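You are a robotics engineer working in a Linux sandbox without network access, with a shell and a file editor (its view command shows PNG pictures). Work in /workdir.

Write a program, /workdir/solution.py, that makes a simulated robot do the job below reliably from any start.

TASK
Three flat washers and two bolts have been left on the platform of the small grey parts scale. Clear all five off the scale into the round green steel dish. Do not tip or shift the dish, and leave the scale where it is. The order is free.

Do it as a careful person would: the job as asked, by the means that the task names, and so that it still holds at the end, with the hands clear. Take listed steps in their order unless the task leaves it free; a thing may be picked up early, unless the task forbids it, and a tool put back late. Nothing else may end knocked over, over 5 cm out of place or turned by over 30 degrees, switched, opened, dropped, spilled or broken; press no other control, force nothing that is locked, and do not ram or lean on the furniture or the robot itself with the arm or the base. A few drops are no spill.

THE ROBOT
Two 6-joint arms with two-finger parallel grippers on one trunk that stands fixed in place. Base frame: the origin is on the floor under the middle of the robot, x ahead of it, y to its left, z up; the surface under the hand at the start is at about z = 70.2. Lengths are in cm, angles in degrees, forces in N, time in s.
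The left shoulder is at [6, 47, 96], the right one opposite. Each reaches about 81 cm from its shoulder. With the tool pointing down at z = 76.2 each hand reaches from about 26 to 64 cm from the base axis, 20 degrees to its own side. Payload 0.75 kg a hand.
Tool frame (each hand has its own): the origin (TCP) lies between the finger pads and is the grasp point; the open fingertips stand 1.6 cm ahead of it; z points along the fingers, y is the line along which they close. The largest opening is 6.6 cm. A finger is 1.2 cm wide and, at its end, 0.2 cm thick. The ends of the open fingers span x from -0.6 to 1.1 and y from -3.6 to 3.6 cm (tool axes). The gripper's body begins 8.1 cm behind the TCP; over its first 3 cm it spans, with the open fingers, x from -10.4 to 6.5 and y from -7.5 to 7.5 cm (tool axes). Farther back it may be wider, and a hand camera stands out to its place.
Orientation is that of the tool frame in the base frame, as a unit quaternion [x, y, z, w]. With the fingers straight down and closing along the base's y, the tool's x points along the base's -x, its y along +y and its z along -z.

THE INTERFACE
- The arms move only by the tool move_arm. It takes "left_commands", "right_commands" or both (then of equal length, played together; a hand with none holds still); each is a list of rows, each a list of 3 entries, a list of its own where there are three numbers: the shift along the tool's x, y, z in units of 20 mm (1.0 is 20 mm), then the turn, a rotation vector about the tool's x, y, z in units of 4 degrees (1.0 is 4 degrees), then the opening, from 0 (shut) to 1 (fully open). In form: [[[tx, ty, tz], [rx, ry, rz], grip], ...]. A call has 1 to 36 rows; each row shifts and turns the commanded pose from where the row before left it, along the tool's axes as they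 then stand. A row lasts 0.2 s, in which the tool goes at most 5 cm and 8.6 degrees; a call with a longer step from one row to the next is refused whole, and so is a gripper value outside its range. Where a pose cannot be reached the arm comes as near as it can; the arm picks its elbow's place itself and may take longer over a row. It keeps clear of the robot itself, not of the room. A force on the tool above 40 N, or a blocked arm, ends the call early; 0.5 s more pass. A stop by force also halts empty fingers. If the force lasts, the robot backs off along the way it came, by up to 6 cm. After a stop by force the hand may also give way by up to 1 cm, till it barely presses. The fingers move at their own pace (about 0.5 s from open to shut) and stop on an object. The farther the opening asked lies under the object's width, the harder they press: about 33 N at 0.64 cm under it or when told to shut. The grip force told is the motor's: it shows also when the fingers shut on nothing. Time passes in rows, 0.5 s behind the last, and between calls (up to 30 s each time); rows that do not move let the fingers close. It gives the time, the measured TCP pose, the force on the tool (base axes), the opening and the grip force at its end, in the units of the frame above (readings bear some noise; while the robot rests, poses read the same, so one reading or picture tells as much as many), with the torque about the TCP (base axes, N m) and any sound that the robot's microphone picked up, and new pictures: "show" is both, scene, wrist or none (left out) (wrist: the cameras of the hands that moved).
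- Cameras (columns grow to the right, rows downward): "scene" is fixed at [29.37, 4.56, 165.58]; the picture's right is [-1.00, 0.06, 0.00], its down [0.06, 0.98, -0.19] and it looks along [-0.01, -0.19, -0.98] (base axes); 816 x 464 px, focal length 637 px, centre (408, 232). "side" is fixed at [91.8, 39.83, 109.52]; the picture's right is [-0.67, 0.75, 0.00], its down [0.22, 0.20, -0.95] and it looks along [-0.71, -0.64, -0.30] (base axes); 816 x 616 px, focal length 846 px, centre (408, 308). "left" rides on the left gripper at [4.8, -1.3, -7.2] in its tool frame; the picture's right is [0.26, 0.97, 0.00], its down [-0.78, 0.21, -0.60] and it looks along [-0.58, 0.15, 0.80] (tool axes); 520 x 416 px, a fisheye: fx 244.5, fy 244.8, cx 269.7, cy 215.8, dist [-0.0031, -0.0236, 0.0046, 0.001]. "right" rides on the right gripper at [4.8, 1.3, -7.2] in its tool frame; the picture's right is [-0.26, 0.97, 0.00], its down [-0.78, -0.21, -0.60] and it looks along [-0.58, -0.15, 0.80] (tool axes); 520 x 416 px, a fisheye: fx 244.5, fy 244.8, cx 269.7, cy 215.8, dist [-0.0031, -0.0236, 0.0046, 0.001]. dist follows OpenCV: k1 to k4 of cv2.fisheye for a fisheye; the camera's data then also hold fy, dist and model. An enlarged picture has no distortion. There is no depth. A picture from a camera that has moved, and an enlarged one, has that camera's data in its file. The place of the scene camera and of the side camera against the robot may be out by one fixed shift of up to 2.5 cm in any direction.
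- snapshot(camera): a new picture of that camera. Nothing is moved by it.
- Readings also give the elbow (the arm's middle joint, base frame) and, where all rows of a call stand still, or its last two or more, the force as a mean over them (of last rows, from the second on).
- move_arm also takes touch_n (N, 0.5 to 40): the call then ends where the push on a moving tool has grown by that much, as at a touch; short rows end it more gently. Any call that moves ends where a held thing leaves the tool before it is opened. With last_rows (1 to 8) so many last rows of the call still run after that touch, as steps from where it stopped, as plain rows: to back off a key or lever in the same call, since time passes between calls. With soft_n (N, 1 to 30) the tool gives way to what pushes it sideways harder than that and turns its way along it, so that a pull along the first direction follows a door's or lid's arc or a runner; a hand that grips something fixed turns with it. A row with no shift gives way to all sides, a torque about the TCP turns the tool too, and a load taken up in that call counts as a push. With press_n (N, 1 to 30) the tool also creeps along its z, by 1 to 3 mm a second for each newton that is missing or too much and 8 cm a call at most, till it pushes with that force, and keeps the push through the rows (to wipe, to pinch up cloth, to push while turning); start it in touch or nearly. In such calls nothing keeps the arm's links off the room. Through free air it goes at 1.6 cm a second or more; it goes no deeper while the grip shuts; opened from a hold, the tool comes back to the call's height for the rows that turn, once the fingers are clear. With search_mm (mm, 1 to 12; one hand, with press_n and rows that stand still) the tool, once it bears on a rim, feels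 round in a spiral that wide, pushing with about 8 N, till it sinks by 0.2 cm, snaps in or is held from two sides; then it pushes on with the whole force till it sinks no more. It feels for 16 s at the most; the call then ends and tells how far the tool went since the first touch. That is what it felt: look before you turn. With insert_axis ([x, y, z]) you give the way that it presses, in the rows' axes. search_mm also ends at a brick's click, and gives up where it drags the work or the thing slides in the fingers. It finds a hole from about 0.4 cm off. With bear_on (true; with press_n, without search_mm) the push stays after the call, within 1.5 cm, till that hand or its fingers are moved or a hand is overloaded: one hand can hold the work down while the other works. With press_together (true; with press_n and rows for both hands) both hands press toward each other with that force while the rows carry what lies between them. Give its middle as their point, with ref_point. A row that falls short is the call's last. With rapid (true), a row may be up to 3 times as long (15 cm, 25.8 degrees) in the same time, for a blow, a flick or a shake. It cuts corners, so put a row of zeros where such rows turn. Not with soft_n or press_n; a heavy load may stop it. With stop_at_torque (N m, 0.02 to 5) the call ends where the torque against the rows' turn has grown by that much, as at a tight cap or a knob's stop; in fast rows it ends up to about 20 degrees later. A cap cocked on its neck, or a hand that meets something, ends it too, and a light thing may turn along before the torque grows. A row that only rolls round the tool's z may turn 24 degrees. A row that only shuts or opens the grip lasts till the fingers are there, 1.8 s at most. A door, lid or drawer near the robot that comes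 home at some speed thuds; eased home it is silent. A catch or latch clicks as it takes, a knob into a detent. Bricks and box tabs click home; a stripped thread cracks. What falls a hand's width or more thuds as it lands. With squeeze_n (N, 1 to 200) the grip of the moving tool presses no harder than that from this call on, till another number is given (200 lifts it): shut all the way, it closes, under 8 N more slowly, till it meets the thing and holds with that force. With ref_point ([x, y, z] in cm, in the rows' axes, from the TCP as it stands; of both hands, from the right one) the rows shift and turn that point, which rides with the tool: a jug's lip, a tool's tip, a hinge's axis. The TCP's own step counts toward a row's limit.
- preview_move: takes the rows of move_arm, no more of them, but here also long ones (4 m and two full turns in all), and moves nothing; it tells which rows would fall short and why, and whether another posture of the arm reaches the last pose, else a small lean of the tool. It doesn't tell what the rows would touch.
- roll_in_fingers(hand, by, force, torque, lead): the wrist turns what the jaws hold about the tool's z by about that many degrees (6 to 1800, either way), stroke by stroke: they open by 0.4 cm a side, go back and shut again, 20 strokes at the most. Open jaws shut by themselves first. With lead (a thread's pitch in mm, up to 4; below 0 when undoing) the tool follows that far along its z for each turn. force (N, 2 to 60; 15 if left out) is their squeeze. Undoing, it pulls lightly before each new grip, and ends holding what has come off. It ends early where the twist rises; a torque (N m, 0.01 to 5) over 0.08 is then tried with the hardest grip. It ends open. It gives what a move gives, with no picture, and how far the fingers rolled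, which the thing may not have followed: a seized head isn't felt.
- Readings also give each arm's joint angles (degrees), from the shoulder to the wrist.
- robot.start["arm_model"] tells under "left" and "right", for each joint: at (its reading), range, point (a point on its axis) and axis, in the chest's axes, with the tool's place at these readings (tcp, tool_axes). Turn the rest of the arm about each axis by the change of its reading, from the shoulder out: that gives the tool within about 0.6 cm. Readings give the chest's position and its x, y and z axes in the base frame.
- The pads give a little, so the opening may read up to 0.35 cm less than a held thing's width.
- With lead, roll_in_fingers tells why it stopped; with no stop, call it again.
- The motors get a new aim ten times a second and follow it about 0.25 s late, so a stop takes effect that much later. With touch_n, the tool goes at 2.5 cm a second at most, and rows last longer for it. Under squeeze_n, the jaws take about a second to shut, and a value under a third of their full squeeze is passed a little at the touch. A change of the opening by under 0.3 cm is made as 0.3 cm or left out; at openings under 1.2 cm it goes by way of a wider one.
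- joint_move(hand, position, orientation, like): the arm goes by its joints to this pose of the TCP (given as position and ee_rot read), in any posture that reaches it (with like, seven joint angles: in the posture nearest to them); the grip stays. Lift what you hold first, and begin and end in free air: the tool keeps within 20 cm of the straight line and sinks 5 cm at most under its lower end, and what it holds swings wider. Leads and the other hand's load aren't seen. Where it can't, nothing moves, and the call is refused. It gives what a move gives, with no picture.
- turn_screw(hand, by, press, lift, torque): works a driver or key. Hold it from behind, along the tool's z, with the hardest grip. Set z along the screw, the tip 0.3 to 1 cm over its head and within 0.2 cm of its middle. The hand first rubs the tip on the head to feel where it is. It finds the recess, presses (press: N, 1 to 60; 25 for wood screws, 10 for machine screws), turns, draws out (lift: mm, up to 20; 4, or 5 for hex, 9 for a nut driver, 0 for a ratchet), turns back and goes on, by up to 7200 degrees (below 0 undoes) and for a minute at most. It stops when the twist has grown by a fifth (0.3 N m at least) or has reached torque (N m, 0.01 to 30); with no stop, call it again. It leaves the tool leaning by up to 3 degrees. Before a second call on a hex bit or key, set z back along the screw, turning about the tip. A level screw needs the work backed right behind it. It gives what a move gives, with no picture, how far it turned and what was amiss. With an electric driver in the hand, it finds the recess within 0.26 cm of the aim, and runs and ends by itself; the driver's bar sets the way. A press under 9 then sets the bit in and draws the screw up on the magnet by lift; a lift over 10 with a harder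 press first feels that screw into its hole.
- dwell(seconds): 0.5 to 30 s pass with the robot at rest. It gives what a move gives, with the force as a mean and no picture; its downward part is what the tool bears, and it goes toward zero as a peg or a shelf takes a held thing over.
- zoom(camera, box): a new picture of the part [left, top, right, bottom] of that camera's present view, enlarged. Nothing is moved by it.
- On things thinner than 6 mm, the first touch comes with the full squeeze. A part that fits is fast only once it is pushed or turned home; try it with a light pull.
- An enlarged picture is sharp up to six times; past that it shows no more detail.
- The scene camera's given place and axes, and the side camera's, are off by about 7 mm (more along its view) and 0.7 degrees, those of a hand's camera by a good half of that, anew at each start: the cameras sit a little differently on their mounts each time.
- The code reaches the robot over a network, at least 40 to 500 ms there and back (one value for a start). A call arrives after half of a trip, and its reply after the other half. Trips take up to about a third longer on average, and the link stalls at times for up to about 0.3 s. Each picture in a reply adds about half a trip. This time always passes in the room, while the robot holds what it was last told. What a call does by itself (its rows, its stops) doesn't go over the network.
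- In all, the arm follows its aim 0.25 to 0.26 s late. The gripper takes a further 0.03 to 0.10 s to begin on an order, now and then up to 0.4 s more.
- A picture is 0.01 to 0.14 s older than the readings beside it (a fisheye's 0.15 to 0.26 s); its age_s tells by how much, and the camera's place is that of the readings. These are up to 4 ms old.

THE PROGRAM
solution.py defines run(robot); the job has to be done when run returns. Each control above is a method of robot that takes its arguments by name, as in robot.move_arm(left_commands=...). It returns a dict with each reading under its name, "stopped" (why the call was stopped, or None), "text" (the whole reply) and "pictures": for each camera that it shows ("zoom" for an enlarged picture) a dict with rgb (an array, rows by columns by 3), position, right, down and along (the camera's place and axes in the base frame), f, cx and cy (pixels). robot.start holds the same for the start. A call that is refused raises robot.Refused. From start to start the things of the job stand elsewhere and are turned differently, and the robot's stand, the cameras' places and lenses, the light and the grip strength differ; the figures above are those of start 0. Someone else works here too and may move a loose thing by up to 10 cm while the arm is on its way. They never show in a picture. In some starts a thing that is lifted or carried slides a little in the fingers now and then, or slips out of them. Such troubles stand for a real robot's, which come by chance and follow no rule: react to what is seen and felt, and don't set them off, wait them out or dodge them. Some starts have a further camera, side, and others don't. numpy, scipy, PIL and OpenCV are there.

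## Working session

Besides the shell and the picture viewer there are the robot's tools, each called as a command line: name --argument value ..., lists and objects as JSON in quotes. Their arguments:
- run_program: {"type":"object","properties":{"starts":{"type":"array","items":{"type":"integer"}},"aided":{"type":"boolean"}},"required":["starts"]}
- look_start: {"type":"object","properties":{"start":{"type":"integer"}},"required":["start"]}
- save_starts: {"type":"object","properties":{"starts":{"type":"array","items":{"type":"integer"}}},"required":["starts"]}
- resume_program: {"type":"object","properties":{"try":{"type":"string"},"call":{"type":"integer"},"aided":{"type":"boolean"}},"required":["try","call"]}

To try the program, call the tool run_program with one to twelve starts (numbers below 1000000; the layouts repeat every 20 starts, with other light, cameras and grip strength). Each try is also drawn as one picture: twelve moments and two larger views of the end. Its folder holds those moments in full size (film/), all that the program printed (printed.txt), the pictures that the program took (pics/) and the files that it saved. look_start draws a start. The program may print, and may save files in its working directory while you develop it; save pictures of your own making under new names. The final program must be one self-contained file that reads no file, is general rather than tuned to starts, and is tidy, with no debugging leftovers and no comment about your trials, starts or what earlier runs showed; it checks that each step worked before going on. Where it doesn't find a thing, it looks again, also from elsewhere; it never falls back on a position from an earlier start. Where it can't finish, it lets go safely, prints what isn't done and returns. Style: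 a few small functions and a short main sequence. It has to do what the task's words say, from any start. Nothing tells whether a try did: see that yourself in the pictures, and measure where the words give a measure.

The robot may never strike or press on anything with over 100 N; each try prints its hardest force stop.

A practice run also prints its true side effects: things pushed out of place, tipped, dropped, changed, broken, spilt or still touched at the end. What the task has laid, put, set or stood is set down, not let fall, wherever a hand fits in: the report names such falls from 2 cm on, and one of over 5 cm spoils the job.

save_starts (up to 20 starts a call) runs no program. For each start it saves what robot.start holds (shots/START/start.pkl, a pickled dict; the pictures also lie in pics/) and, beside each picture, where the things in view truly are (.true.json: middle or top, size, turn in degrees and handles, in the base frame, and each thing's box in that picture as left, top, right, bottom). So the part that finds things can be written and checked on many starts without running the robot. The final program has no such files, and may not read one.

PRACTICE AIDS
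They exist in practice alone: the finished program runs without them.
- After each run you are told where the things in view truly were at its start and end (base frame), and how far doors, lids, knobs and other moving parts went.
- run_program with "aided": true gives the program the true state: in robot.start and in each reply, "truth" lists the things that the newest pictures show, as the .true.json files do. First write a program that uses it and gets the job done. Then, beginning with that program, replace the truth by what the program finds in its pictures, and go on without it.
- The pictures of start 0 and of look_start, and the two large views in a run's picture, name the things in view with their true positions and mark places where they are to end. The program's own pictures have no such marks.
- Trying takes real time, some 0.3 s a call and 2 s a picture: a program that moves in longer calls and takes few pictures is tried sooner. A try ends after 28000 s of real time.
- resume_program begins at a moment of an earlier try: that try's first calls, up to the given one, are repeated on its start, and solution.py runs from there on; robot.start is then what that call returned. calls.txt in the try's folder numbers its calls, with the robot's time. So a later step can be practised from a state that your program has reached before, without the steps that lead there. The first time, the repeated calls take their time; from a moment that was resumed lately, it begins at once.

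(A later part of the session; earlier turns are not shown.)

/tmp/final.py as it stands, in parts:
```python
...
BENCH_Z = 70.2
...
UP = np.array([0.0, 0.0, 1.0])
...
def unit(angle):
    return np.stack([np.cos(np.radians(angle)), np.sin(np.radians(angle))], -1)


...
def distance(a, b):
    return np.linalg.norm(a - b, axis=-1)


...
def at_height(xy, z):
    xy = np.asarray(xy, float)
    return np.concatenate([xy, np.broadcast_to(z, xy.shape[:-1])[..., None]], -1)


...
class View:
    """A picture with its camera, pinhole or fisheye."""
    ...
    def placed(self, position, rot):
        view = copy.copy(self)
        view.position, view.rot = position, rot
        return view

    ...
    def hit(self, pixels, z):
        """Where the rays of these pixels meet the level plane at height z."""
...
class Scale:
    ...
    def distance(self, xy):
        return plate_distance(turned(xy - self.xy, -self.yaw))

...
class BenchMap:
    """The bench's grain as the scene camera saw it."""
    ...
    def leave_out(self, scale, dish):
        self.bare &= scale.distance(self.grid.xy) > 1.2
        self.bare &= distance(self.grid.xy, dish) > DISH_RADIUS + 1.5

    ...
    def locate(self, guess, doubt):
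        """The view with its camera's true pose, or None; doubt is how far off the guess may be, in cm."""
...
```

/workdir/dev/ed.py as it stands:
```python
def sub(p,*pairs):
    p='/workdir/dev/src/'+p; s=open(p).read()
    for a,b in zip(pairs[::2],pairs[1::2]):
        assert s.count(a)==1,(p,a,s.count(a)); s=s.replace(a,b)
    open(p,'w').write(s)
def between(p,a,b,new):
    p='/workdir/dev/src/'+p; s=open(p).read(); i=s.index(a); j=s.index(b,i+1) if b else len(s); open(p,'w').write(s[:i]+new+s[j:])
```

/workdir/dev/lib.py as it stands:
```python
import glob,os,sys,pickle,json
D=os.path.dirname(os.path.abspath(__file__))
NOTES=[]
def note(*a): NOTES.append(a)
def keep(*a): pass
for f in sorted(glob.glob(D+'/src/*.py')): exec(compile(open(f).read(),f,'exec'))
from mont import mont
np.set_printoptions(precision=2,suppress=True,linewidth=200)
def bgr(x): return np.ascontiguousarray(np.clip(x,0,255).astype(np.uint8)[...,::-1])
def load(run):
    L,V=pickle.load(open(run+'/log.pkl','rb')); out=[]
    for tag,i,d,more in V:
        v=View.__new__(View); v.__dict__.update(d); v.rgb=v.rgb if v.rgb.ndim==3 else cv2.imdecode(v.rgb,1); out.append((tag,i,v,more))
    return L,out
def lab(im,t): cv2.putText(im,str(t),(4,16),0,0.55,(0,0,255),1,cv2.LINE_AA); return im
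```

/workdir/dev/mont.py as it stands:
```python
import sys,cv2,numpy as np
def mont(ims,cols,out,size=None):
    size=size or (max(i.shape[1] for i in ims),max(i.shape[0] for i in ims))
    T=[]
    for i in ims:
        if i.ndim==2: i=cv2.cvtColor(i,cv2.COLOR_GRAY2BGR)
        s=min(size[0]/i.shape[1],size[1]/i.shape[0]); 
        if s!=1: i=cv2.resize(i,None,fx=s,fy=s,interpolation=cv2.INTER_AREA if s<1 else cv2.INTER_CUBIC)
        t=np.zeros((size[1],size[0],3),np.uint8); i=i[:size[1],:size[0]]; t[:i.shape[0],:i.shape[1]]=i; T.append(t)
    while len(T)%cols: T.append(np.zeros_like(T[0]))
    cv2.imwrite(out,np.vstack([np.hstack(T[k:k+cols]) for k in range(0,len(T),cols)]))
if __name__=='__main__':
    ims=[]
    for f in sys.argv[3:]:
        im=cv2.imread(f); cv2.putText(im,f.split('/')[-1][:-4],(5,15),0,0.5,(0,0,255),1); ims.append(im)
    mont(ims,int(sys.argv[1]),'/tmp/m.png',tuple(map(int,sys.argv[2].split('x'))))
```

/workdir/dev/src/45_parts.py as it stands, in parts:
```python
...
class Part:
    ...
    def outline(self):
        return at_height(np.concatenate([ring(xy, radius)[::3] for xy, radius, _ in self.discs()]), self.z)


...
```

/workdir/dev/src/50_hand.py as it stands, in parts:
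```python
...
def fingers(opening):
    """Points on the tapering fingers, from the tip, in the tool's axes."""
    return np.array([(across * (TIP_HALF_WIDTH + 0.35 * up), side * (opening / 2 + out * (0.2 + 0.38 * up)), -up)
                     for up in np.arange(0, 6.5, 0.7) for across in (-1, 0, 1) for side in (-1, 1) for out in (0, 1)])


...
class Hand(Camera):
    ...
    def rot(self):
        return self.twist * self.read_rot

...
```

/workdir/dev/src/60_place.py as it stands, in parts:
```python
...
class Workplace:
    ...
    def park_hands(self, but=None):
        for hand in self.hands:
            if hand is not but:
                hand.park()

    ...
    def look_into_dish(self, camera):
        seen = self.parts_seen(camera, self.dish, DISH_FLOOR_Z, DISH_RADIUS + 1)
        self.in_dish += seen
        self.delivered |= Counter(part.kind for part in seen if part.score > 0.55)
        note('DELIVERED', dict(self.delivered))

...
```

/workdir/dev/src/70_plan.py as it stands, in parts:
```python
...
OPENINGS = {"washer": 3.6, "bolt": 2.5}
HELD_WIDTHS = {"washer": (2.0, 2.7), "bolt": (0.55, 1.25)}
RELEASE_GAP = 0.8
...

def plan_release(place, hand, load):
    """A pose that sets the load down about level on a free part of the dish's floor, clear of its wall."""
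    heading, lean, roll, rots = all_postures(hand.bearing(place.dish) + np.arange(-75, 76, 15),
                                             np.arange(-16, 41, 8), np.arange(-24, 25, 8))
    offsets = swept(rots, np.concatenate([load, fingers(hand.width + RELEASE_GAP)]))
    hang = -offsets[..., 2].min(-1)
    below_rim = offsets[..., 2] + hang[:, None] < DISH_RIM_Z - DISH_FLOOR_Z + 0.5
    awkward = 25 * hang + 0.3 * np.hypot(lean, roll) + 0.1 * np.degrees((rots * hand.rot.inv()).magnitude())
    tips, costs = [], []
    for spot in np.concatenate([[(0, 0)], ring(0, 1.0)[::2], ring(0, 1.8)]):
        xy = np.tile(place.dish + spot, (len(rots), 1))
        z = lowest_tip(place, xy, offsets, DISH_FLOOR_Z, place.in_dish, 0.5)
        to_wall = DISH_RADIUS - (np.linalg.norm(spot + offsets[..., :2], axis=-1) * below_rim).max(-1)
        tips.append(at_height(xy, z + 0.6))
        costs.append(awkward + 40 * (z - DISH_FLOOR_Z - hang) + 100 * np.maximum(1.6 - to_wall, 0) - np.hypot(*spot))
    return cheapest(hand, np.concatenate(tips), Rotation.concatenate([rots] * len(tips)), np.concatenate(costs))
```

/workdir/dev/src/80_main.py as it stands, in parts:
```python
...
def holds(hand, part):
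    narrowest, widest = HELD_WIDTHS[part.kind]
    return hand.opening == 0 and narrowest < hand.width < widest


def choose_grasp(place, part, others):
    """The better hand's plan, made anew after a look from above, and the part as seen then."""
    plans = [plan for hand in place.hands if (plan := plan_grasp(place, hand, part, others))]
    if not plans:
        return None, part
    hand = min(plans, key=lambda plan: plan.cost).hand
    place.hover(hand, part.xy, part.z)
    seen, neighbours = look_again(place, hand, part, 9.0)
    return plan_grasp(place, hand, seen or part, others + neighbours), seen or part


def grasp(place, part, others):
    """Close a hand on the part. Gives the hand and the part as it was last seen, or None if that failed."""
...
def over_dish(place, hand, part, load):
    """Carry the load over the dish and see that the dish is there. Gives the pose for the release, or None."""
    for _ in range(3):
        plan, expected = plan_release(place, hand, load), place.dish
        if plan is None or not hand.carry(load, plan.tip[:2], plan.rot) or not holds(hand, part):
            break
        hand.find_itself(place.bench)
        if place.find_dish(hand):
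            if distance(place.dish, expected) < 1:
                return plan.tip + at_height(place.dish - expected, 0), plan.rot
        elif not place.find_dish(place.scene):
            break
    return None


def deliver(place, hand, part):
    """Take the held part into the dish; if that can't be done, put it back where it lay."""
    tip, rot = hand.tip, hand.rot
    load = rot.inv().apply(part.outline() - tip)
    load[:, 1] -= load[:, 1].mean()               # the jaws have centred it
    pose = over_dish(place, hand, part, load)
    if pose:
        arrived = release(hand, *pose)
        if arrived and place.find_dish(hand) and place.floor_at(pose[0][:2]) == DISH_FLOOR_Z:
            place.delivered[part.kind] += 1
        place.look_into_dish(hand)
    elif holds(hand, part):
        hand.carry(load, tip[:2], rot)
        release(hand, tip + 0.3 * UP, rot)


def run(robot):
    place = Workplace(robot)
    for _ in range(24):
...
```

run_program --starts '[32,33,35,38,40,41,42,43,44,45,46,47]' --aided true

```text
start 32: the program ran to its end; ended at 307 s after 238 calls; force stops 0; side effects: none; picture: runs/012_start32/film.png
truly, at the start (base frame, cm): bolt middle [52.0, 3.2, 72.9], turned 26.0 degrees; washer dish middle [30.0, -2.5, 72.0], turned -108.0 degrees; bolt middle [55.6, -4.0, 72.9], turned 26.0 degrees; washer middle [45.3, 0.9, 72.1], turned -64.0 degrees; washer middle [47.5, -3.6, 72.1], turned -64.0 degrees; washer middle [49.8, -8.0, 72.1], turned -64.0 degrees; parts scale middle [52.9, -3.1, 71.1], turned 26.0 degrees; fuel bottle cap middle [65.0, -30.0, 88.6], turned -90.0 degrees; parts scale tare button middle [61.7, -8.4, 72.1], slid to -0.0 (shut 0.0, open 0.2); fuel bottle middle [65.0, -30.0, 79.7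], turned -90.0 degrees
truly, at the end (base frame, cm): bolt middle [30.9, -1.6, 71.9], turned 5.0 degrees; washer dish middle [30.0, -2.5, 72.0], turned -108.0 degrees; bolt middle [32.3, -3.8, 71.3], turned 12.0 degrees; washer middle [29.4, -1.4, 71.0], turned -82.0 degrees; washer middle [30.7, -1.7, 71.0], turned -47.0 degrees; washer middle [31.1, -2.7, 70.7], turned -59.0 degrees; parts scale middle [52.9, -3.1, 71.1], turned 26.0 degrees; fuel bottle cap middle [65.0, -30.0, 88.6], turned -90.0 degrees; right tool box latch middle [61.8, 43.8, 76.4], turned to 0.0 degrees (shut 0.0, open 60.0); rubber mallet middle [44.4, 65.3, 73.2], turned -126.0 degrees; crimper jaws middle [53.3, 68.9, 72.8], turned to -0.0 degrees (shut 0.0, open 6.0); hose clips carton middle [61.5, -60.5, 73.7], turned -76.0 degrees; fuel bottle middle [65.0, -30.0, 79.7], turned -90.0 degrees
truly, parts that move: parts scale tare button slides from 0 (shut) to 2 (open) mm: -0 at the start, -0 to -0 on the way, -0 at the end; right tool box latch turns from 0 (shut) to 60 (open) degrees: 0 at the start, 0 to 0 on the way, 0 at the end; crimper jaws turns from 0 (shut) to 6 (open) degrees: -0 at the start, -0 to -0 on the way, -0 at the end; crimper anvil slides from 0 (shut) to 11 (open) mm: -0 at the start, -0 to -0 on the way, -0 at the end

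start 33: the program ran to its end; ended at 314 s after 248 calls; force stops 0; side effects: none; picture: runs/012_start33/film.png
truly, at the start (base frame, cm): bolt middle [50.8, -3.8, 72.9], turned -21.0 degrees; washer dish middle [25.5, 7.2, 72.0], turned -12.0 degrees; bolt middle [47.8, -11.2, 72.9], turned -21.0 degrees; washer middle [44.6, -0.3, 72.1], turned -111.0 degrees; washer middle [42.8, -4.9, 72.1], turned -111.0 degrees; washer middle [40.9, -9.6, 72.1], turned -111.0 degrees; parts scale middle [46.7, -8.6, 71.1], turned -21.0 degrees; fuel bottle cap middle [60.0, -35.0, 88.6], turned -90.0 degrees; fuel bottle middle [60.0, -35.0, 79.7], turned -90.0 degrees; parts scale tare button middle [48.7, -18.6, 72.1], slid to -0.0 (shut 0.0, open 0.2); spark plugs carton middle [56.5, 22.5, 72.9], turned -99.0 degrees; funnel middle [62.0, -49.0, 75.2], turned -90.0 degrees
truly, at the end (base frame, cm): bolt middle [26.0, 4.5, 71.3], turned -8.0 degrees; washer dish middle [25.5, 7.2, 72.0], turned -12.0 degrees; bolt middle [26.9, 6.7, 71.7], turned -8.0 degrees; washer middle [24.5, 8.7, 70.7], turned -94.0 degrees; washer middle [26.3, 6.3, 71.0], turned -120.0 degrees; washer middle [26.0, 6.3, 70.7], turned -120.0 degrees; parts scale middle [46.7, -8.5, 71.1], turned -21.0 degrees; crimper anvil middle [51.9, 64.4, 81.9], slid to -0.0 (shut 0.0, open 1.1); fuel bottle cap middle [60.0, -35.0, 88.6], turned -90.0 degrees; rubber mallet middle [39.4, 60.3, 73.2], turned -126.0 degrees; right tool box latch middle [56.8, 38.8, 76.4], turned to 0.0 degrees (shut 0.0, open 60.0); crimper jaws middle [48.3, 63.9, 72.8], turned to -0.0 degrees (shut 0.0, open 6.0); fuel bottle middle [60.0, -35.0, 79.7], turned -90.0 degrees; left tool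 box latch middle [56.0, 66.7, 76.4], turned to 0.0 degrees (shut 0.0, open 60.0); hose clips carton middle [56.5, -65.5, 73.7], turned -76.0 degrees; funnel middle [62.0, -49.0, 75.2], turned -90.0 degrees
truly, parts that move: parts scale tare button slides from 0 (shut) to 2 (open) mm: -0 at the start, -0 to -0 on the way, -0 at the end; crimper anvil slides from 0 (shut) to 11 (open) mm: -0 at the start, -0 to -0 on the way, -0 at the end; right tool box latch turns from 0 (shut) to 60 (open) degrees: 0 at the start, 0 to 0 on the way, 0 at the end; crimper jaws turns from 0 (shut) to 6 (open) degrees: -0 at the start, -0 to -0 on the way, -0 at the end; left tool box latch turns from 0 (shut) to 60 (open) degrees: 0 at the start, 0 to 0 on the way, 0 at the end; tool box lid turns from 0 (shut) to 100 (open) degrees: -0 at the start, -0 to -0 on the way, -0 at the end

start 35: the program ran to its end; ended at 310 s after 240 calls; force stops 0; side effects: none; picture: runs/012_start35/film.png
truly, at the start (base frame, cm): bolt middle [46.0, 9.0, 72.9], turned 0.0 degrees; washer dish middle [25.8, 15.8, 72.0], turned 113.0 degrees; bolt middle [46.0, 1.0, 72.9], turned 0.0 degrees; washer middle [39.0, 10.0, 72.1], turned -90.0 degrees; washer middle [39.0, 5.0, 72.1], turned -90.0 degrees; washer middle [39.0, 0.0, 72.1], turned -90.0 degrees; parts scale middle [44.0, 3.0, 71.1], turned 0.0 degrees; parts scale tare button middle [49.5, -5.6, 72.1], slid to -0.0 (shut 0.0, open 0.2); spark plugs carton middle [56.5, 27.5, 72.9], turned -99.0 degrees; fuel bottle cap middle [60.0, -30.0, 88.6], turned -90.0 degrees; fuel bottle middle [60.0, -30.0, 79.7], turned -90.0 degrees
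truly, at the end (base frame, cm): bolt middle [27.2, 16.2, 71.4], turned -2.0 degrees; washer dish middle [25.8, 15.8, 72.0], turned 112.0 degrees; bolt middle [26.3, 14.2, 71.8], turned 6.0 degrees; washer middle [26.5, 14.1, 70.7], turned -81.0 degrees; washer middle [26.2, 14.1, 71.0], turned -81.0 degrees; washer middle [26.2, 17.5, 70.7], turned -58.0 degrees; parts scale middle [44.0, 2.9, 71.1], turned 0.0 degrees; fuel bottle cap middle [60.0, -30.0, 88.6], turned -90.0 degrees; right tool box latch middle [56.8, 43.8, 76.4], turned to 0.0 degrees (shut 0.0, open 60.0); rubber mallet middle [39.4, 65.3, 73.2], turned -126.0 degrees; hose clips carton middle [56.5, -60.5, 73.7], turned -76.0 degrees; fuel bottle middle [60.0, -30.0, 79.7], turned -90.0 degrees; funnel middle [62.0, -44.0, 75.2], turned -90.0 degrees; spark plugs carton middle [56.5, 27.5, 72.9], turned -99.0 degrees; tool box lid middle [69.3, 58.1, 79.9], turned to -0.0 degrees (shut 0.0, open 100.0)
truly, parts that move: parts scale tare button slides from 0 (shut) to 2 (open) mm: -0 at the start, -0 to -0 on the way, -0 at the end; crimper anvil slides from 0 (shut) to 11 (open) mm: -0 at the start, -0 to -0 on the way, -0 at the end; crimper jaws turns from 0 (shut) to 6 (open) degrees: -0 at the start, -0 to -0 on the way, -0 at the end; tool box lid turns from 0 (shut) to 100 (open) degrees: -0 at the start, -0 to -0 on the way, -0 at the end; right tool box latch turns from 0 (shut) to 60 (open) degrees: 0 at the start, 0 to 0 on the way, 0 at the end; left tool box latch turns from 0 (shut) to 60 (open) degrees: 0 at the start, 0 to 0 on the way, 0 at the end

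start 38: the program ran to its end; ended at 285 s after 243 calls; force stops 0; side effects: none; picture: runs/012_start38/film.png
truly, at the start (base frame, cm): bolt middle [47.0, -6.6, 72.9], turned 38.0 degrees; washer dish middle [24.7, -1.9, 72.0], turned -115.0 degrees; bolt middle [51.9, -13.0, 72.9], turned 38.0 degrees; washer middle [40.9, -10.1, 72.1], turned -52.0 degrees; washer middle [43.9, -14.1, 72.1], turned -52.0 degrees; washer middle [47.0, -18.0, 72.1], turned -52.0 degrees; parts scale middle [49.1, -12.6, 71.1], turned 38.0 degrees; fuel bottle cap middle [60.0, -35.0, 88.6], turned -90.0 degrees; fuel bottle middle [60.0, -35.0, 79.7], turned -90.0 degrees; parts scale tare button middle [58.7, -16.1, 72.1], slid to -0.0 (shut 0.0, open 0.2); spark plugs carton middle [56.5, 22.5, 72.9], turned -99.0 degrees; funnel middle [62.0, -49.0, 75.2], turned -90.0 degrees
truly, at the end (base frame, cm): bolt middle [26.3, -1.4, 71.8], turned 37.0 degrees; washer dish middle [24.7, -1.9, 72.0], turned -115.0 degrees; bolt middle [24.5, -0.6, 71.5], turned 36.0 degrees; washer middle [26.1, -1.7, 71.0], turned -77.0 degrees; washer middle [23.8, -3.7, 70.7], turned -56.0 degrees; washer middle [25.6, -1.9, 70.7], turned -50.0 degrees; parts scale middle [49.1, -12.6, 71.1], turned 38.0 degrees; fuel bottle cap middle [60.0, -35.0, 88.6], turned -90.0 degrees; crimper anvil middle [51.9, 64.4, 81.9], slid to -0.0 (shut 0.0, open 1.1); rubber mallet middle [39.4, 60.3, 73.2], turned -126.0 degrees; right tool box latch middle [56.8, 38.8, 76.4], turned to 0.0 degrees (shut 0.0, open 60.0); crimper jaws middle [48.3, 63.9, 72.8], turned to -0.0 degrees (shut 0.0, open 6.0); fuel bottle middle [60.0, -35.0, 79.7], turned -90.0 degrees; left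 tool box latch middle [56.0, 66.7, 76.4], turned to 0.0 degrees (shut 0.0, open 60.0); funnel middle [62.0, -49.0, 75.2], turned -90.0 degrees; hose clips carton middle [56.5, -65.5, 73.7], turned -76.0 degrees
truly, parts that move: parts scale tare button slides from 0 (shut) to 2 (open) mm: -0 at the start, -0 to -0 on the way, -0 at the end; crimper anvil slides from 0 (shut) to 11 (open) mm: -0 at the start, -0 to -0 on the way, -0 at the end; right tool box latch turns from 0 (shut) to 60 (open) degrees: 0 at the start, 0 to 0 on the way, 0 at the end; crimper jaws turns from 0 (shut) to 6 (open) degrees: -0 at the start, -0 to -0 on the way, -0 at the end; left tool box latch turns from 0 (shut) to 60 (open) degrees: 0 at the start, 0 to 0 on the way, 0 at the end; tool box lid turns from 0 (shut) to 100 (open) degrees: -0 at the start, -0 to -0 on the way, -0 at the end

start 40: the program ran to its end; ended at 323 s after 281 calls; force stops 0; side effects: none; picture: runs/012_start40/film.png
truly, at the start (base frame, cm): bolt middle [51.8, -2.7, 72.9], turned 9.0 degrees; washer dish middle [30.1, -0.8, 72.0], turned -113.0 degrees; bolt middle [53.0, -10.6, 72.9], turned 9.0 degrees; washer middle [44.7, -2.7, 72.1], turned -81.0 degrees; washer middle [45.5, -7.7, 72.1], turned -81.0 degrees; washer middle [46.2, -12.6, 72.1], turned -81.0 degrees; parts scale middle [50.7, -8.9, 71.1], turned 9.0 degrees; fuel bottle cap middle [65.0, -35.0, 88.6], turned -90.0 degrees; fuel bottle middle [65.0, -35.0, 79.7], turned -90.0 degrees; parts scale tare button middle [57.4, -16.6, 72.1], slid to -0.0 (shut 0.0, open 0.2); funnel middle [67.0, -49.0, 75.2], turned -90.0 degrees; hose clips carton middle [61.5, -65.5, 73.7], turned -76.0 degrees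; spark plugs carton middle [61.5, 22.5, 72.9], turned -99.0 degrees
truly, at the end (base frame, cm): bolt middle [30.9, -2.5, 71.7], turned 2.0 degrees; washer dish middle [30.1, -0.8, 72.0], turned -113.0 degrees; bolt middle [30.5, 0.3, 71.4], turned -2.0 degrees; washer middle [31.1, -1.3, 70.7], turned -83.0 degrees; washer middle [30.0, -2.5, 71.0], turned -111.0 degrees; washer middle [27.9, -1.4, 70.7], turned -88.0 degrees; parts scale middle [50.7, -8.9, 71.1], turned 9.0 degrees; fuel bottle cap middle [65.0, -35.0, 88.6], turned -90.0 degrees; rubber mallet middle [44.4, 60.3, 73.2], turned -126.0 degrees; right tool box latch middle [61.8, 38.8, 76.4], turned to 0.0 degrees (shut 0.0, open 60.0); fuel bottle middle [65.0, -35.0, 79.7], turned -90.0 degrees; hose clips carton middle [61.5, -65.5, 73.7], turned -76.0 degrees; funnel middle [67.0, -49.0, 75.2], turned -90.0 degrees
truly, parts that move: parts scale tare button slides from 0 (shut) to 2 (open) mm: -0 at the start, -0 to -0 on the way, -0 at the end; right tool box latch turns from 0 (shut) to 60 (open) degrees: 0 at the start, 0 to 0 on the way, 0 at the end; crimper anvil slides from 0 (shut) to 11 (open) mm: -0 at the start, -0 to -0 on the way, -0 at the end; crimper jaws turns from 0 (shut) to 6 (open) degrees: -0 at the start, -0 to -0 on the way, -0 at the end; left tool box latch turns from 0 (shut) to 60 (open) degrees: 0 at the start, 0 to 0 on the way, 0 at the end

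start 41: the program ran to its end; ended at 442 s after 336 calls; force stops 0; side effects: none; picture: runs/012_start41/film.png
truly, at the start (base frame, cm): bolt middle [47.1, -2.0, 72.9], turned 51.0 degrees; washer dish middle [25.5, 8.3, 72.0], turned -72.0 degrees; bolt middle [53.3, -7.0, 72.9], turned 51.0 degrees; washer middle [41.9, -6.8, 72.1], turned -39.0 degrees; washer middle [45.8, -10.0, 72.1], turned -39.0 degrees; washer middle [49.7, -13.1, 72.1], turned -39.0 degrees; parts scale middle [50.5, -7.3, 71.1], turned 51.0 degrees; spark plugs carton middle [56.5, 17.5, 72.9], turned -99.0 degrees; right tool box latch middle [56.8, 33.8, 76.4], turned to 0.0 degrees (shut 0.0, open 60.0); fuel bottle cap middle [60.0, -40.0, 88.6], turned -90.0 degrees; parts scale tare button middle [60.7, -8.4, 72.1], slid to -0.0 (shut 0.0, open 0.2)
truly, at the end (base frame, cm): bolt middle [26.9, 7.6, 71.5], turned 33.0 degrees; washer dish middle [25.5, 8.3, 72.0], turned -72.0 degrees; bolt middle [25.8, 9.1, 71.6], turned 34.0 degrees; washer middle [25.4, 9.9, 70.7], turned -74.0 degrees; washer middle [27.4, 7.8, 70.7], turned -62.0 degrees; washer middle [26.4, 9.6, 71.9], turned -23.0 degrees; parts scale middle [50.5, -7.3, 71.1], turned 51.0 degrees; crimper anvil middle [51.8, 59.4, 81.9], slid to -0.0 (shut 0.0, open 1.1); fuel bottle cap middle [60.0, -40.0, 88.6], turned -90.0 degrees; rubber mallet middle [39.4, 55.3, 73.2], turned -126.0 degrees; crimper jaws middle [48.3, 58.9, 72.8], turned to -0.0 degrees (shut 0.0, open 6.0); fuel bottle middle [60.0, -40.0, 79.7], turned -90.0 degrees; left tool box latch middle [56.0, 61.8, 76.4], turned to 0.0 degrees (shut 0.0, open 60.0); right tool box latch middle [56.8, 33.8, 76.4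], turned to 0.0 degrees (shut 0.0, open 60.0); corner bead crimper middle [49.5, 73.4, 74.6], turned -82.0 degrees; funnel middle [62.0, -54.0, 75.2], turned -90.0 degrees
truly, parts that move: right tool box latch turns from 0 (shut) to 60 (open) degrees: 0 at the start, 0 to 0 on the way, 0 at the end; parts scale tare button slides from 0 (shut) to 2 (open) mm: -0 at the start, -0 to -0 on the way, -0 at the end; crimper anvil slides from 0 (shut) to 11 (open) mm: -0 at the start, -0 to -0 on the way, -0 at the end; crimper jaws turns from 0 (shut) to 6 (open) degrees: -0 at the start, -0 to -0 on the way, -0 at the end; left tool box latch turns from 0 (shut) to 60 (open) degrees: 0 at the start, 0 to 0 on the way, 0 at the end; tool box lid turns from 0 (shut) to 100 (open) degrees: -0 at the start, -0 to -0 on the way, -0 at the end

start 42: the program ran to its end; ended at 293 s after 260 calls; force stops 0; side effects: none; picture: runs/012_start42/film.png
truly, at the start (base frame, cm): bolt middle [51.5, -9.7, 72.9], turned 10.0 degrees; washer dish middle [26.1, 4.7, 72.0], turned 78.0 degrees; bolt middle [52.9, -17.6, 72.9], turned 10.0 degrees; washer middle [44.5, -10.0, 72.1], turned -80.0 degrees; washer middle [45.3, -14.9, 72.1], turned -80.0 degrees; washer middle [46.2, -19.8, 72.1], turned -80.0 degrees; parts scale middle [50.6, -16.0, 71.1], turned 10.0 degrees; fuel bottle cap middle [60.0, -40.0, 88.6], turned -90.0 degrees; fuel bottle middle [60.0, -40.0, 79.7], turned -90.0 degrees; parts scale tare button middle [57.5, -23.5, 72.1], slid to -0.0 (shut 0.0, open 0.2); funnel middle [62.0, -54.0, 75.2], turned -90.0 degrees; spark plugs carton middle [56.5, 17.5, 72.9], turned -99.0 degrees; right tool box latch middle [56.8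, 33.8, 76.4], turned to 0.0 degrees (shut 0.0, open 60.0)
truly, at the end (base frame, cm): bolt middle [27.1, 3.2, 71.6], turned -10.0 degrees; washer dish middle [26.1, 4.7, 72.0], turned 78.0 degrees; bolt middle [25.3, 5.9, 71.6], turned 5.0 degrees; washer middle [24.8, 3.7, 70.7], turned -85.0 degrees; washer middle [25.9, 5.2, 71.0], turned -88.0 degrees; washer middle [27.3, 4.2, 70.7], turned -81.0 degrees; parts scale middle [50.6, -15.9, 71.1], turned 10.0 degrees; crimper anvil middle [51.8, 59.4, 81.9], slid to -0.0 (shut 0.0, open 1.1); fuel bottle cap middle [60.0, -40.0, 88.6], turned -90.0 degrees; rubber mallet middle [39.4, 55.3, 73.2], turned -126.0 degrees; crimper jaws middle [48.3, 58.9, 72.8], turned to -0.0 degrees (shut 0.0, open 6.0); fuel bottle middle [60.0, -40.0, 79.7], turned -90.0 degrees; left tool box latch middle [56.0, 61.8, 76.4], turned to 0.0 degrees (shut 0.0, open 60.0); right tool box latch middle [56.8, 33.8, 76.4], turned to 0.0 degrees (shut 0.0, open 60.0); corner bead crimper middle [49.5, 73.4, 74.6], turned -82.0 degrees; funnel middle [62.0, -54.0, 75.2], turned -90.0 degrees
truly, parts that move: parts scale tare button slides from 0 (shut) to 2 (open) mm: -0 at the start, -0 to -0 on the way, -0 at the end; right tool box latch turns from 0 (shut) to 60 (open) degrees: 0 at the start, 0 to 0 on the way, 0 at the end; crimper anvil slides from 0 (shut) to 11 (open) mm: -0 at the start, -0 to -0 on the way, -0 at the end; crimper jaws turns from 0 (shut) to 6 (open) degrees: -0 at the start, -0 to -0 on the way, -0 at the end; left tool box latch turns from 0 (shut) to 60 (open) degrees: 0 at the start, 0 to 0 on the way, 0 at the end; tool box lid turns from 0 (shut) to 100 (open) degrees: -0 at the start, -0 to -0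 on the way, -0 at the end

start 43: the program ran to its end; ended at 287 s after 243 calls; force stops 0; side effects: none; picture: runs/012_start43/film.png
truly, at the start (base frame, cm): bolt middle [52.7, -4.4, 72.9], turned 50.0 degrees; washer dish middle [32.2, 3.1, 72.0], turned -130.0 degrees; bolt middle [58.9, -9.4, 72.9], turned 50.0 degrees; washer middle [47.5, -9.1, 72.1], turned -40.0 degrees; washer middle [51.4, -12.3, 72.1], turned -40.0 degrees; washer middle [55.2, -15.5, 72.1], turned -40.0 degrees; parts scale middle [56.1, -9.7, 71.1], turned 50.0 degrees; fuel bottle cap middle [65.0, -35.0, 88.6], turned -90.0 degrees; spark plugs carton middle [61.5, 22.5, 72.9], turned -99.0 degrees
truly, at the end (base frame, cm): bolt middle [33.7, 1.4, 71.3], turned 35.0 degrees; washer dish middle [32.2, 3.1, 72.0], turned -130.0 degrees; bolt middle [33.3, 3.9, 71.5], turned 52.0 degrees; washer middle [30.2, 2.3, 70.9], turned -31.0 degrees; washer middle [33.2, 3.3, 70.7], turned -45.0 degrees; washer middle [28.9, 3.5, 70.7], turned -40.0 degrees; parts scale middle [56.1, -9.7, 71.1], turned 50.0 degrees; rubber mallet middle [44.4, 60.3, 73.2], turned -126.0 degrees; fuel bottle cap middle [65.0, -35.0, 88.6], turned -90.0 degrees; crimper jaws middle [53.3, 63.9, 72.8], turned to -0.0 degrees (shut 0.0, open 6.0); right tool box latch middle [61.8, 38.8, 76.4], turned to 0.0 degrees (shut 0.0, open 60.0); fuel bottle middle [65.0, -35.0, 79.7], turned -90.0 degrees; hose clips carton middle [61.5, -65.5, 73.7], turned -76.0 degrees
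truly, parts that move: crimper jaws turns from 0 (shut) to 6 (open) degrees: -0 at the start, -0 to -0 on the way, -0 at the end; right tool box latch turns from 0 (shut) to 60 (open) degrees: 0 at the start, 0 to 0 on the way, 0 at the end; parts scale tare button slides from 0 (shut) to 2 (open) mm: -0 at the start, -0 to -0 on the way, -0 at the end; crimper anvil slides from 0 (shut) to 11 (open) mm: -0 at the start, -0 to -0 on the way, -0 at the end; left tool box latch turns from 0 (shut) to 60 (open) degrees: 0 at the start, 0 to 0 on the way, 0 at the end

start 44: the program ran to its end; ended at 362 s after 281 calls; force stops 0; side effects: none; picture: runs/012_start44/film.png
truly, at the start (base frame, cm): bolt middle [47.6, -4.1, 72.9], turned 61.0 degrees; washer dish middle [26.1, -4.6, 72.0], turned 163.0 degrees; bolt middle [54.6, -7.9, 72.9], turned 61.0 degrees; washer middle [43.4, -9.8, 72.1], turned -29.0 degrees; washer middle [47.8, -12.1, 72.1], turned -29.0 degrees; washer middle [52.1, -14.5, 72.1], turned -29.0 degrees; parts scale middle [51.9, -8.7, 71.1], turned 61.0 degrees; fuel bottle cap middle [60.0, -35.0, 88.6], turned -90.0 degrees; fuel bottle middle [60.0, -35.0, 79.7], turned -90.0 degrees; spark plugs carton middle [56.5, 22.5, 72.9], turned -99.0 degrees; parts scale tare button middle [62.1, -8.0, 72.1], slid to -0.0 (shut 0.0, open 0.2)
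truly, at the end (base frame, cm): bolt middle [26.6, -4.0, 71.5], turned 49.0 degrees; washer dish middle [26.1, -4.6, 72.0], turned 163.0 degrees; bolt middle [27.7, -6.5, 71.3], turned 38.0 degrees; washer middle [27.2, -4.7, 70.7], turned -24.0 degrees; washer middle [30.1, -6.2, 70.7], turned -39.0 degrees; washer middle [25.1, -5.9, 70.7], turned -34.0 degrees; parts scale middle [51.9, -8.7, 71.1], turned 62.0 degrees; crimper anvil middle [51.9, 64.4, 81.9], slid to -0.0 (shut 0.0, open 1.1); fuel bottle cap middle [60.0, -35.0, 88.6], turned -90.0 degrees; right tool box latch middle [56.8, 38.8, 76.4], turned to 0.0 degrees (shut 0.0, open 60.0); rubber mallet middle [39.4, 60.3, 73.2], turned -126.0 degrees; crimper jaws middle [48.3, 63.9, 72.8], turned to -0.0 degrees (shut 0.0, open 6.0); fuel bottle middle [60.0, -35.0, 79.7], turned -90.0 degrees; left tool box latch middle [56.0, 66.7, 76.4], turned to 0.0 degrees (shut 0.0, open 60.0); hose clips carton middle [56.5, -65.5, 73.7], turned -76.0 degrees; funnel middle [62.0, -49.0, 75.2], turned -90.0 degrees
truly, parts that move: parts scale tare button slides from 0 (shut) to 2 (open) mm: -0 at the start, -0 to -0 on the way, -0 at the end; crimper anvil slides from 0 (shut) to 11 (open) mm: -0 at the start, -0 to -0 on the way, -0 at the end; right tool box latch turns from 0 (shut) to 60 (open) degrees: 0 at the start, 0 to 0 on the way, 0 at the end; crimper jaws turns from 0 (shut) to 6 (open) degrees: -0 at the start, -0 to -0 on the way, -0 at the end; left tool box latch turns from 0 (shut) to 60 (open) degrees: 0 at the start, 0 to 0 on the way, 0 at the end; tool box lid turns from 0 (shut) to 100 (open) degrees: -0 at the start, -0 to -0 on the way, -0 at the end
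Not done: 1 of the 3 washers not seen in the dish.

start 45: the program ran to its end; ended at 333 s after 247 calls; force stops 0; side effects: none; picture: runs/012_start45/film.png
truly, at the start (base frame, cm): bolt middle [48.4, 5.2, 72.9], turned 30.0 degrees; washer dish middle [25.2, 3.1, 72.0], turned 158.0 degrees; bolt middle [52.3, -1.8, 72.9], turned 30.0 degrees; washer middle [41.8, 2.6, 72.1], turned -60.0 degrees; washer middle [44.3, -1.8, 72.1], turned -60.0 degrees; washer middle [46.8, -6.1, 72.1], turned -60.0 degrees; parts scale middle [49.6, -1.0, 71.1], turned 30.0 degrees; fuel bottle cap middle [60.0, -35.0, 88.6], turned -90.0 degrees; parts scale tare button middle [58.6, -5.7, 72.1], slid to -0.0 (shut 0.0, open 0.2); fuel bottle middle [60.0, -35.0, 79.7], turned -90.0 degrees; spark plugs carton middle [56.5, 22.5, 72.9], turned -99.0 degrees
truly, at the end (base frame, cm): bolt middle [25.3, 5.2, 71.5], turned 23.0 degrees; washer dish middle [25.2, 3.1, 72.0], turned 158.0 degrees; bolt middle [26.6, 2.4, 71.5], turned 26.0 degrees; washer middle [24.4, 4.7, 70.7], turned -49.0 degrees; washer middle [24.3, 1.3, 70.7], turned -84.0 degrees; washer middle [26.2, 3.0, 70.7], turned -60.0 degrees; parts scale middle [49.6, -0.9, 71.1], turned 30.0 degrees; crimper anvil middle [51.9, 64.4, 81.9], slid to -0.0 (shut 0.0, open 1.1); fuel bottle cap middle [60.0, -35.0, 88.6], turned -90.0 degrees; rubber mallet middle [39.4, 60.3, 73.2], turned -126.0 degrees; right tool box latch middle [56.8, 38.8, 76.4], turned to 0.0 degrees (shut 0.0, open 60.0); crimper jaws middle [48.3, 63.9, 72.8], turned to -0.0 degrees (shut 0.0, open 6.0); fuel bottle middle [60.0, -35.0, 79.7], turned -90.0 degrees; left tool box latch middle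 [56.0, 66.7, 76.4], turned to 0.0 degrees (shut 0.0, open 60.0); funnel middle [62.0, -49.0, 75.2], turned -90.0 degrees; hose clips carton middle [56.5, -65.5, 73.7], turned -76.0 degrees
truly, parts that move: parts scale tare button slides from 0 (shut) to 2 (open) mm: -0 at the start, -0 to -0 on the way, -0 at the end; crimper anvil slides from 0 (shut) to 11 (open) mm: -0 at the start, -0 to -0 on the way, -0 at the end; right tool box latch turns from 0 (shut) to 60 (open) degrees: 0 at the start, 0 to 0 on the way, 0 at the end; crimper jaws turns from 0 (shut) to 6 (open) degrees: -0 at the start, -0 to -0 on the way, -0 at the end; left tool box latch turns from 0 (shut) to 60 (open) degrees: 0 at the start, 0 to 0 on the way, 0 at the end; tool box lid turns from 0 (shut) to 100 (open) degrees: -0 at the start, -0 to -0 on the way, -0 at the end

start 46: the program ran to its end; ended at 304 s after 234 calls; force stops 0; side effects: none; picture: runs/012_start46/film.png
truly, at the start (base frame, cm): bolt middle [47.0, -6.0, 72.9], turned 14.0 degrees; washer dish middle [26.5, -11.0, 72.0], turned -99.0 degrees; bolt middle [49.0, -13.7, 72.9], turned 14.0 degrees; washer middle [40.0, -6.8, 72.1], turned -75.0 degrees; washer middle [41.3, -11.6, 72.1], turned -75.0 degrees; washer middle [42.5, -16.5, 72.1], turned -75.0 degrees; parts scale middle [46.6, -12.3, 71.1], turned 14.0 degrees; fuel bottle cap middle [60.0, -35.0, 88.6], turned -90.0 degrees; fuel bottle middle [60.0, -35.0, 79.7], turned -90.0 degrees; funnel middle [62.0, -49.0, 75.2], turned -90.0 degrees; parts scale tare button middle [54.1, -19.2, 72.1], slid to -0.0 (shut 0.0, open 0.2); hose clips carton middle [56.5, -65.5, 73.7], turned -76.0 degrees; spark plugs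 carton middle [56.5, 22.5, 72.9], turned -99.0 degrees
truly, at the end (base frame, cm): bolt middle [27.2, -10.4, 71.8], turned 14.0 degrees; washer dish middle [26.5, -11.0, 72.0], turned -99.0 degrees; bolt middle [26.7, -13.5, 71.5], turned 24.0 degrees; washer middle [27.3, -11.0, 70.7], turned -80.0 degrees; washer middle [25.5, -12.6, 70.7], turned -75.0 degrees; washer middle [27.6, -11.0, 71.0], turned -69.0 degrees; parts scale middle [46.6, -12.3, 71.1], turned 15.0 degrees; fuel bottle cap middle [60.0, -35.0, 88.6], turned -90.0 degrees; crimper anvil middle [51.8, 64.4, 81.9], slid to -0.0 (shut 0.0, open 1.1); rubber mallet middle [39.4, 60.3, 73.2], turned -126.0 degrees; crimper jaws middle [48.3, 63.9, 72.8], turned to -0.0 degrees (shut 0.0, open 6.0); fuel bottle middle [60.0, -35.0, 79.7], turned -90.0 degrees; hose clips carton middle [56.5, -65.5, 73.7], turned -76.0 degrees; funnel middle [62.0, -49.0, 75.2], turned -90.0 degrees; left tool box latch middle [56.0, 66.8, 76.4], turned to 0.0 degrees (shut 0.0, open 60.0); corner bead crimper middle [49.5, 78.4, 74.6], turned -82.0 degrees
truly, parts that move: parts scale tare button slides from 0 (shut) to 2 (open) mm: -0 at the start, -0 to -0 on the way, -0 at the end; crimper anvil slides from 0 (shut) to 11 (open) mm: -0 at the start, -0 to -0 on the way, -0 at the end; crimper jaws turns from 0 (shut) to 6 (open) degrees: -0 at the start, -0 to -0 on the way, -0 at the end; left tool box latch turns from 0 (shut) to 60 (open) degrees: 0 at the start, 0 to 0 on the way, 0 at the end; tool box lid turns from 0 (shut) to 100 (open) degrees: -0 at the start, -0 to -0 on the way, -0 at the end; right tool box latch turns from 0 (shut) to 60 (open) degrees: 0 at the start, 0 to 0 on the way, 0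 at the end

start 47: the program ran to its end; ended at 361 s after 230 calls; force stops 0; side effects: none; picture: runs/012_start47/film.png
truly, at the start (base frame, cm): bolt middle [43.3, -14.4, 72.9], turned 3.0 degrees; washer dish middle [22.6, -13.1, 72.0], turned 110.0 degrees; bolt middle [43.7, -22.4, 72.9], turned 3.0 degrees; washer middle [36.2, -13.8, 72.1], turned -87.0 degrees; washer middle [36.5, -18.8, 72.1], turned -87.0 degrees; washer middle [36.8, -23.8, 72.1], turned -87.0 degrees; parts scale middle [41.6, -20.5, 71.1], turned 3.0 degrees; fuel bottle cap middle [55.0, -40.0, 88.6], turned -90.0 degrees; fuel bottle middle [55.0, -40.0, 79.7], turned -90.0 degrees; parts scale tare button middle [47.5, -28.8, 72.1], slid to -0.0 (shut 0.0, open 0.2); spark plugs carton middle [51.5, 17.5, 72.9], turned -99.0 degrees; funnel middle [57.0, -54.0, 75.2], turned -90.0 degrees; hose clips carton middle [51.5, -70.5, 73.7], turned -76.0 degrees
truly, at the end (base frame, cm): bolt middle [23.3, -12.2, 72.0], turned 1.0 degrees; washer dish middle [22.6, -13.1, 72.0], turned 110.0 degrees; bolt middle [23.0, -14.8, 71.5], turned -5.0 degrees; washer middle [23.5, -12.6, 71.0], turned -132.0 degrees; washer middle [22.7, -12.4, 70.7], turned -129.0 degrees; washer middle [22.8, -12.6, 71.2], turned -131.0 degrees; parts scale middle [41.6, -20.4, 71.1], turned 3.0 degrees; fuel bottle cap middle [55.0, -40.0, 88.6], turned -90.0 degrees; rubber mallet middle [34.4, 55.3, 73.2], turned -126.0 degrees; crimper jaws middle [43.3, 58.9, 72.8], turned to -0.0 degrees (shut 0.0, open 6.0); fuel bottle middle [55.0, -40.0, 79.7], turned -90.0 degrees; right tool box latch middle [51.8, 33.8, 76.4], turned to 0.0 degrees (shut 0.0, open 60.0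); parts scale tare button middle [47.6, -28.7, 72.1], slid to -0.0 (shut 0.0, open 0.2); funnel middle [57.0, -54.0, 75.2], turned -90.0 degrees; corner bead crimper middle [44.5, 73.4, 74.6], turned -82.0 degrees; tool box lid middle [64.3, 48.1, 79.9], turned to -0.0 degrees (shut 0.0, open 100.0)
truly, parts that move: parts scale tare button slides from 0 (shut) to 2 (open) mm: -0 at the start, -0 to -0 on the way, -0 at the end; crimper jaws turns from 0 (shut) to 6 (open) degrees: -0 at the start, -0 to -0 on the way, -0 at the end; right tool box latch turns from 0 (shut) to 60 (open) degrees: 0 at the start, 0 to 0 on the way, 0 at the end; tool box lid turns from 0 (shut) to 100 (open) degrees: -0 at the start, -0 to -0 on the way, -0 at the end; crimper anvil slides from 0 (shut) to 11 (open) mm: -0 at the start, -0 to -0 on the way, -0 at the end; left tool box latch turns from 0 (shut) to 60 (open) degrees: 0 at the start, 0 to 0 on the way, 0 at the end
```

```bash
cd /workdir/dev; python3 summ.py ../runs/012_* | sed -E 's/ t\[[^]]*\]//g; s/ R\[[^]]*\]//g; s/ low [0-9.]*//; s/stopped in row . \([a-z ]*\)://; s/the commanded pose is now the measured one//' | grep -e '##' -e '!!' -e '\*\*' -e ' w $' -e '>' -e 'S.*S\[' -e FALSE -e 'D.. D' | cut -c1-260; ls ../runs/012_start44/pics | wc -l
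```

```text
## ../runs/012_start32 
## ../runs/012_start33 
## ../runs/012_start35 
[9] w[39.4 -0.92] s0.87 r[54 0 0.]c0.00 S[0.01 0.04 -0.01] (few) !![46] STOPPED None ["right hand out of reach, approached as far as the arm can: row 1 (row 1: the arm would meet the robot's body; short by 0.8 cm and 0.0 d r[87 32 0.]c54.35 D1 w 2.28
## ../runs/012_start38 
## ../runs/012_start40 
[130] w[46.05 -2.06] s0.91 l[-51 18 0.]c18.00 S[0.26 0.07 -0.1] l[-51 18 0.]c18.00 S[0.04 -0. -0.02] l[-79 0 0.]c10.17 D3 w 2.27
## ../runs/012_start41 
[9] w[51.84 -14.67] s0.90 r[35 0 0.]c0.00 S[-0.09 -0.08 -0.01] !![39] STOPPED  the held thing left the tool;  [] [36.16 -1.24 75.58] 0.00 w 2.24>0.00
[46] w[47.96 -11.52] s0.89 r[40 0 0.]c0.00 S[0.33 -0.01 -0.02] r[40 0 0.]c0.00 S[0.34 0.08 -0.] r[40 0 0.]c0.00 S[0.07 0.14 0.01] r[24 8 0.]c6.21 D1 w 2.24
[115] w[44.05 -8.43] s0.88 r[45 0 0.]c0.00 S[0.45 -0.2 -0.02] r[45 0 0.]c0.00 S[0.11 0.13 0.01] r[8 0 8.]c11.06 D2 w 2.27>2.30>2.27
[222] b[55.66 -8.47]52 s0.72 r[52 12 0.]c13.41 S[0.2 -0.11 -0.04] r[38 8 8.]c16.97 D22 D22 D22 D22 w 0.84
## ../runs/012_start42 
[104] w[45.66 -15.69] s0.91 r[38 0 0.]c0.00 S[-0.33 0.11 -0.01] r[38 0 0.]c0.00 S[-0.31 0.1 0.] r[38 0 0.]c9.61 D3 w 2.31
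## ../runs/012_start43 
## ../runs/012_start44 Not done: 1 of the 3 washers not seen in the dish.
[104] w[47.49 -10.92] s0.88 r[41 0 0.]c0.00 S[-0.15 0.01 -0.01] !![133] STOPPED  the held thing left the tool;  [] [29.25 -4.99 74.91] 0.00 w 2.25>0.00
[184] b[54.77 -6.38]64 s0.66 r[60 14 0.]c16.02 S[0.03 -0.09 -0.01] r[36 0 0.]c28.42 D22 D22 D22 D22 F[260]b0.45 w 0.85>0.82
## ../runs/012_start45 
## ../runs/012_start46 
## ../runs/012_start47 
[97] w[37.03 -23.31] s0.88 r[37 0 0.]c0.00 S[-0.3 0.08 -0.01] r[4 -16 0.]c26.28 D3 w 2.26>2.22
228
```

```bash
cd /workdir/dev; python3 - <<'EOF'
from ed import *
sub('70_plan.py','HELD_WIDTHS = {"washer": (2.0, 2.7), "bolt": (0.55, 1.25)}','HELD_WIDTHS = {"washer": 2.35, "bolt": 0.9}',
'''def plan_release(place, hand, load):
    """A pose that sets the load down about level on a free part of the dish's floor, clear of its wall."""
''','''def load_of(part, tip, rot):
    """The part's outline in the tool's axes, once jaws at this pose have closed and centred it."""
    load = rot.inv().apply(part.outline() - tip)
    return load - [0, load[:, 1].mean(), 0]


def plan_release(place, hand, part, load, rot):
    """A pose near rot that sets the load down about level on a free part of the dish's floor, clear of its wall."""
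''','fingers(hand.width + RELEASE_GAP)','fingers(HELD_WIDTHS[part.kind] + RELEASE_GAP)','(rots * hand.rot.inv()).magnitude()','(rots * rot.inv()).magnitude()')
open('src/70_plan.py','a').write('''def effort(place, part, grasp):
    """What a grasp costs together with the release that follows from it."""
    release = plan_release(place, grasp.hand, part, load_of(part, grasp.tip, grasp.rot), grasp.rot)
    return grasp.cost + release.cost / 2 if release else np.inf


''')
sub('80_main.py','''    narrowest, widest = HELD_WIDTHS[part.kind]
    return hand.opening == 0 and narrowest < hand.width < widest
''','''    return hand.opening == 0 and abs(hand.width - HELD_WIDTHS[part.kind]) < 0.35
''','key=lambda plan: plan.cost).hand','key=lambda plan: effort(place, part, plan)).hand',
'plan_release(place, hand, load), place.dish','plan_release(place, hand, part, load, hand.rot), place.dish',
'''    load = rot.inv().apply(part.outline() - tip)
    load[:, 1] -= load[:, 1].mean()               # the jaws have centred it
''','''    load = load_of(part, tip, rot)
''','''        release(hand, tip + 0.3 * UP, rot)
''','''        release(hand, tip + 0.3 * UP, rot)
    else:
        place.park_hands()
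        place.look_into_dish(place.scene)
''')
EOF
grep -E '^\[(4[2-9])\]' ../runs/012_start35/notes.txt | cut -c1-200
cat > t_loc.py <<'EOF'
from lib import *
import glob,time
from multiprocessing import Pool
cv2.setNumThreads(1)
def one(run):
    L,V=load(run); f=sorted(glob.glob(run+'/pics/*_scene.json'))
    f=[x for x in f if not x.endswith('true.json')][2]; J=json.load(open(f)); J['rgb']=cv2.imread(f[:-5]+'.png')[...,::-1].copy()
    sv=[v for t,i,v,m in V if t=='parts'][0]; m=[m for t,i,v,m in V if t=='parts'][0]
    v=View(J); v=v.placed(sv.position,v.rot); B=BenchMap(v); B.leave_out(Scale(*m[3]),[x[1] for x in m[5] if x[0]=='washer dish'][0])
    true=[v for t,i,v,m in V if t=='self'][0]; rng=np.random.default_rng(1); out=[]
    for err in (3,5,6.5):
        a=rng.uniform(0,360); sh=at_height(unit(a)*err*0.65,0.3); rv=np.array([*unit(a-90)*err*0.9,rng.choice([-5,5])])
        R=Rotation.from_rotvec(rv,degrees=True); tip=true.position+true.rot.apply([0,0,9])
        g=true.placed(tip+R.apply(true.position-tip)+sh,R*true.rot); c=true.hit(true.centre,BENCH_Z); off=distance(g.hit(true.centre,BENCH_Z),c)
        s=f'{off:.1f}:'
        for d in (3,4.5):
            t=time.time(); r=B.locate(g,d); s+=' -' if r is None else f' {distance(r.position,true.position):.2f}'
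        out.append(s)
    return run[-7:]+'  '+' | '.join(out)+f' {time.time()-t:.1f}s'
with Pool(2) as p: print('\n'.join(p.map(one,sorted(glob.glob('../runs/012_*')))))
EOF
python3 t_loc.py
```

```text
[42] play r tip [26.43 16.49 75.49] lag [ 0.23 -0.11  0.43] w 2.28 Fz 4.30
[42]    low point 74.99 
[43] locate few 2.50 9
[44] spot_dish 0.51 [25.6 14.6]
[45] play r tip [26.03 16.63 73.56] lag [0.43 0.23 0.86] w 2.28 Fz 4.90
[46] STOPPED None ["right hand out of reach, approached as far as the arm can: row 1 (row 1: the arm would meet the robot's body; short by 0.8 cm and 0.0 degrees)"] [26.01 16.6  73.46] 2.28
[46] RELEASE [0.41 0.2  1.76] 
[47] play r tip [25.89 16.4  73.05] lag [-0.13 -0.2  -0.41] w 3.08 Fz 5.60
[48] play r tip [25.58 15.53 79.24] lag [-0.3  -0.87 -3.56] w 3.08 Fz -8.90
[49] play r tip [25.57 15.67 79.57] lag [-0.31 -0.73 -3.23] w 6.58 Fz -7.50
start32  5.5: 0.00 0.00 | 9.7: 0.02 0.00 | 11.3: - 0.03 0.8s
start33  6.1: 0.07 0.00 | 11.0: - 0.01 | 12.2: - 1.16 0.9s
start35  5.5: 0.01 0.00 | 9.6: 0.11 0.00 | 10.6: - - 0.7s
start38  5.3: 0.00 0.00 | 9.3: 0.45 0.00 | 11.3: - 0.11 0.7s
start40  5.3: 0.00 0.01 | 9.2: 0.08 0.00 | 10.4: - - 0.7s
start41  5.3: 0.00 0.00 | 9.3: 0.01 0.00 | 11.2: - 0.28 0.7s
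start42  5.5: 0.07 0.00 | 9.7: 0.14 0.00 | 12.0: - - 0.4s
start43  5.5: 0.01 0.00 | 9.7: 0.01 0.00 | 11.5: - 0.06 0.7s
start44  5.4: 0.00 0.00 | 9.3: 0.00 0.00 | 10.6: - - 0.8s
start45  5.8: 0.23 0.01 | 10.2: 0.04 0.01 | 11.5: - 0.31 0.7s
start46  5.4: 0.00 0.00 | 9.2: 0.02 0.00 | 10.3: - - 0.5s
start47  5.4: 0.02 0.01 | 9.5: - 0.01 | 11.1: - - 0.5s
```

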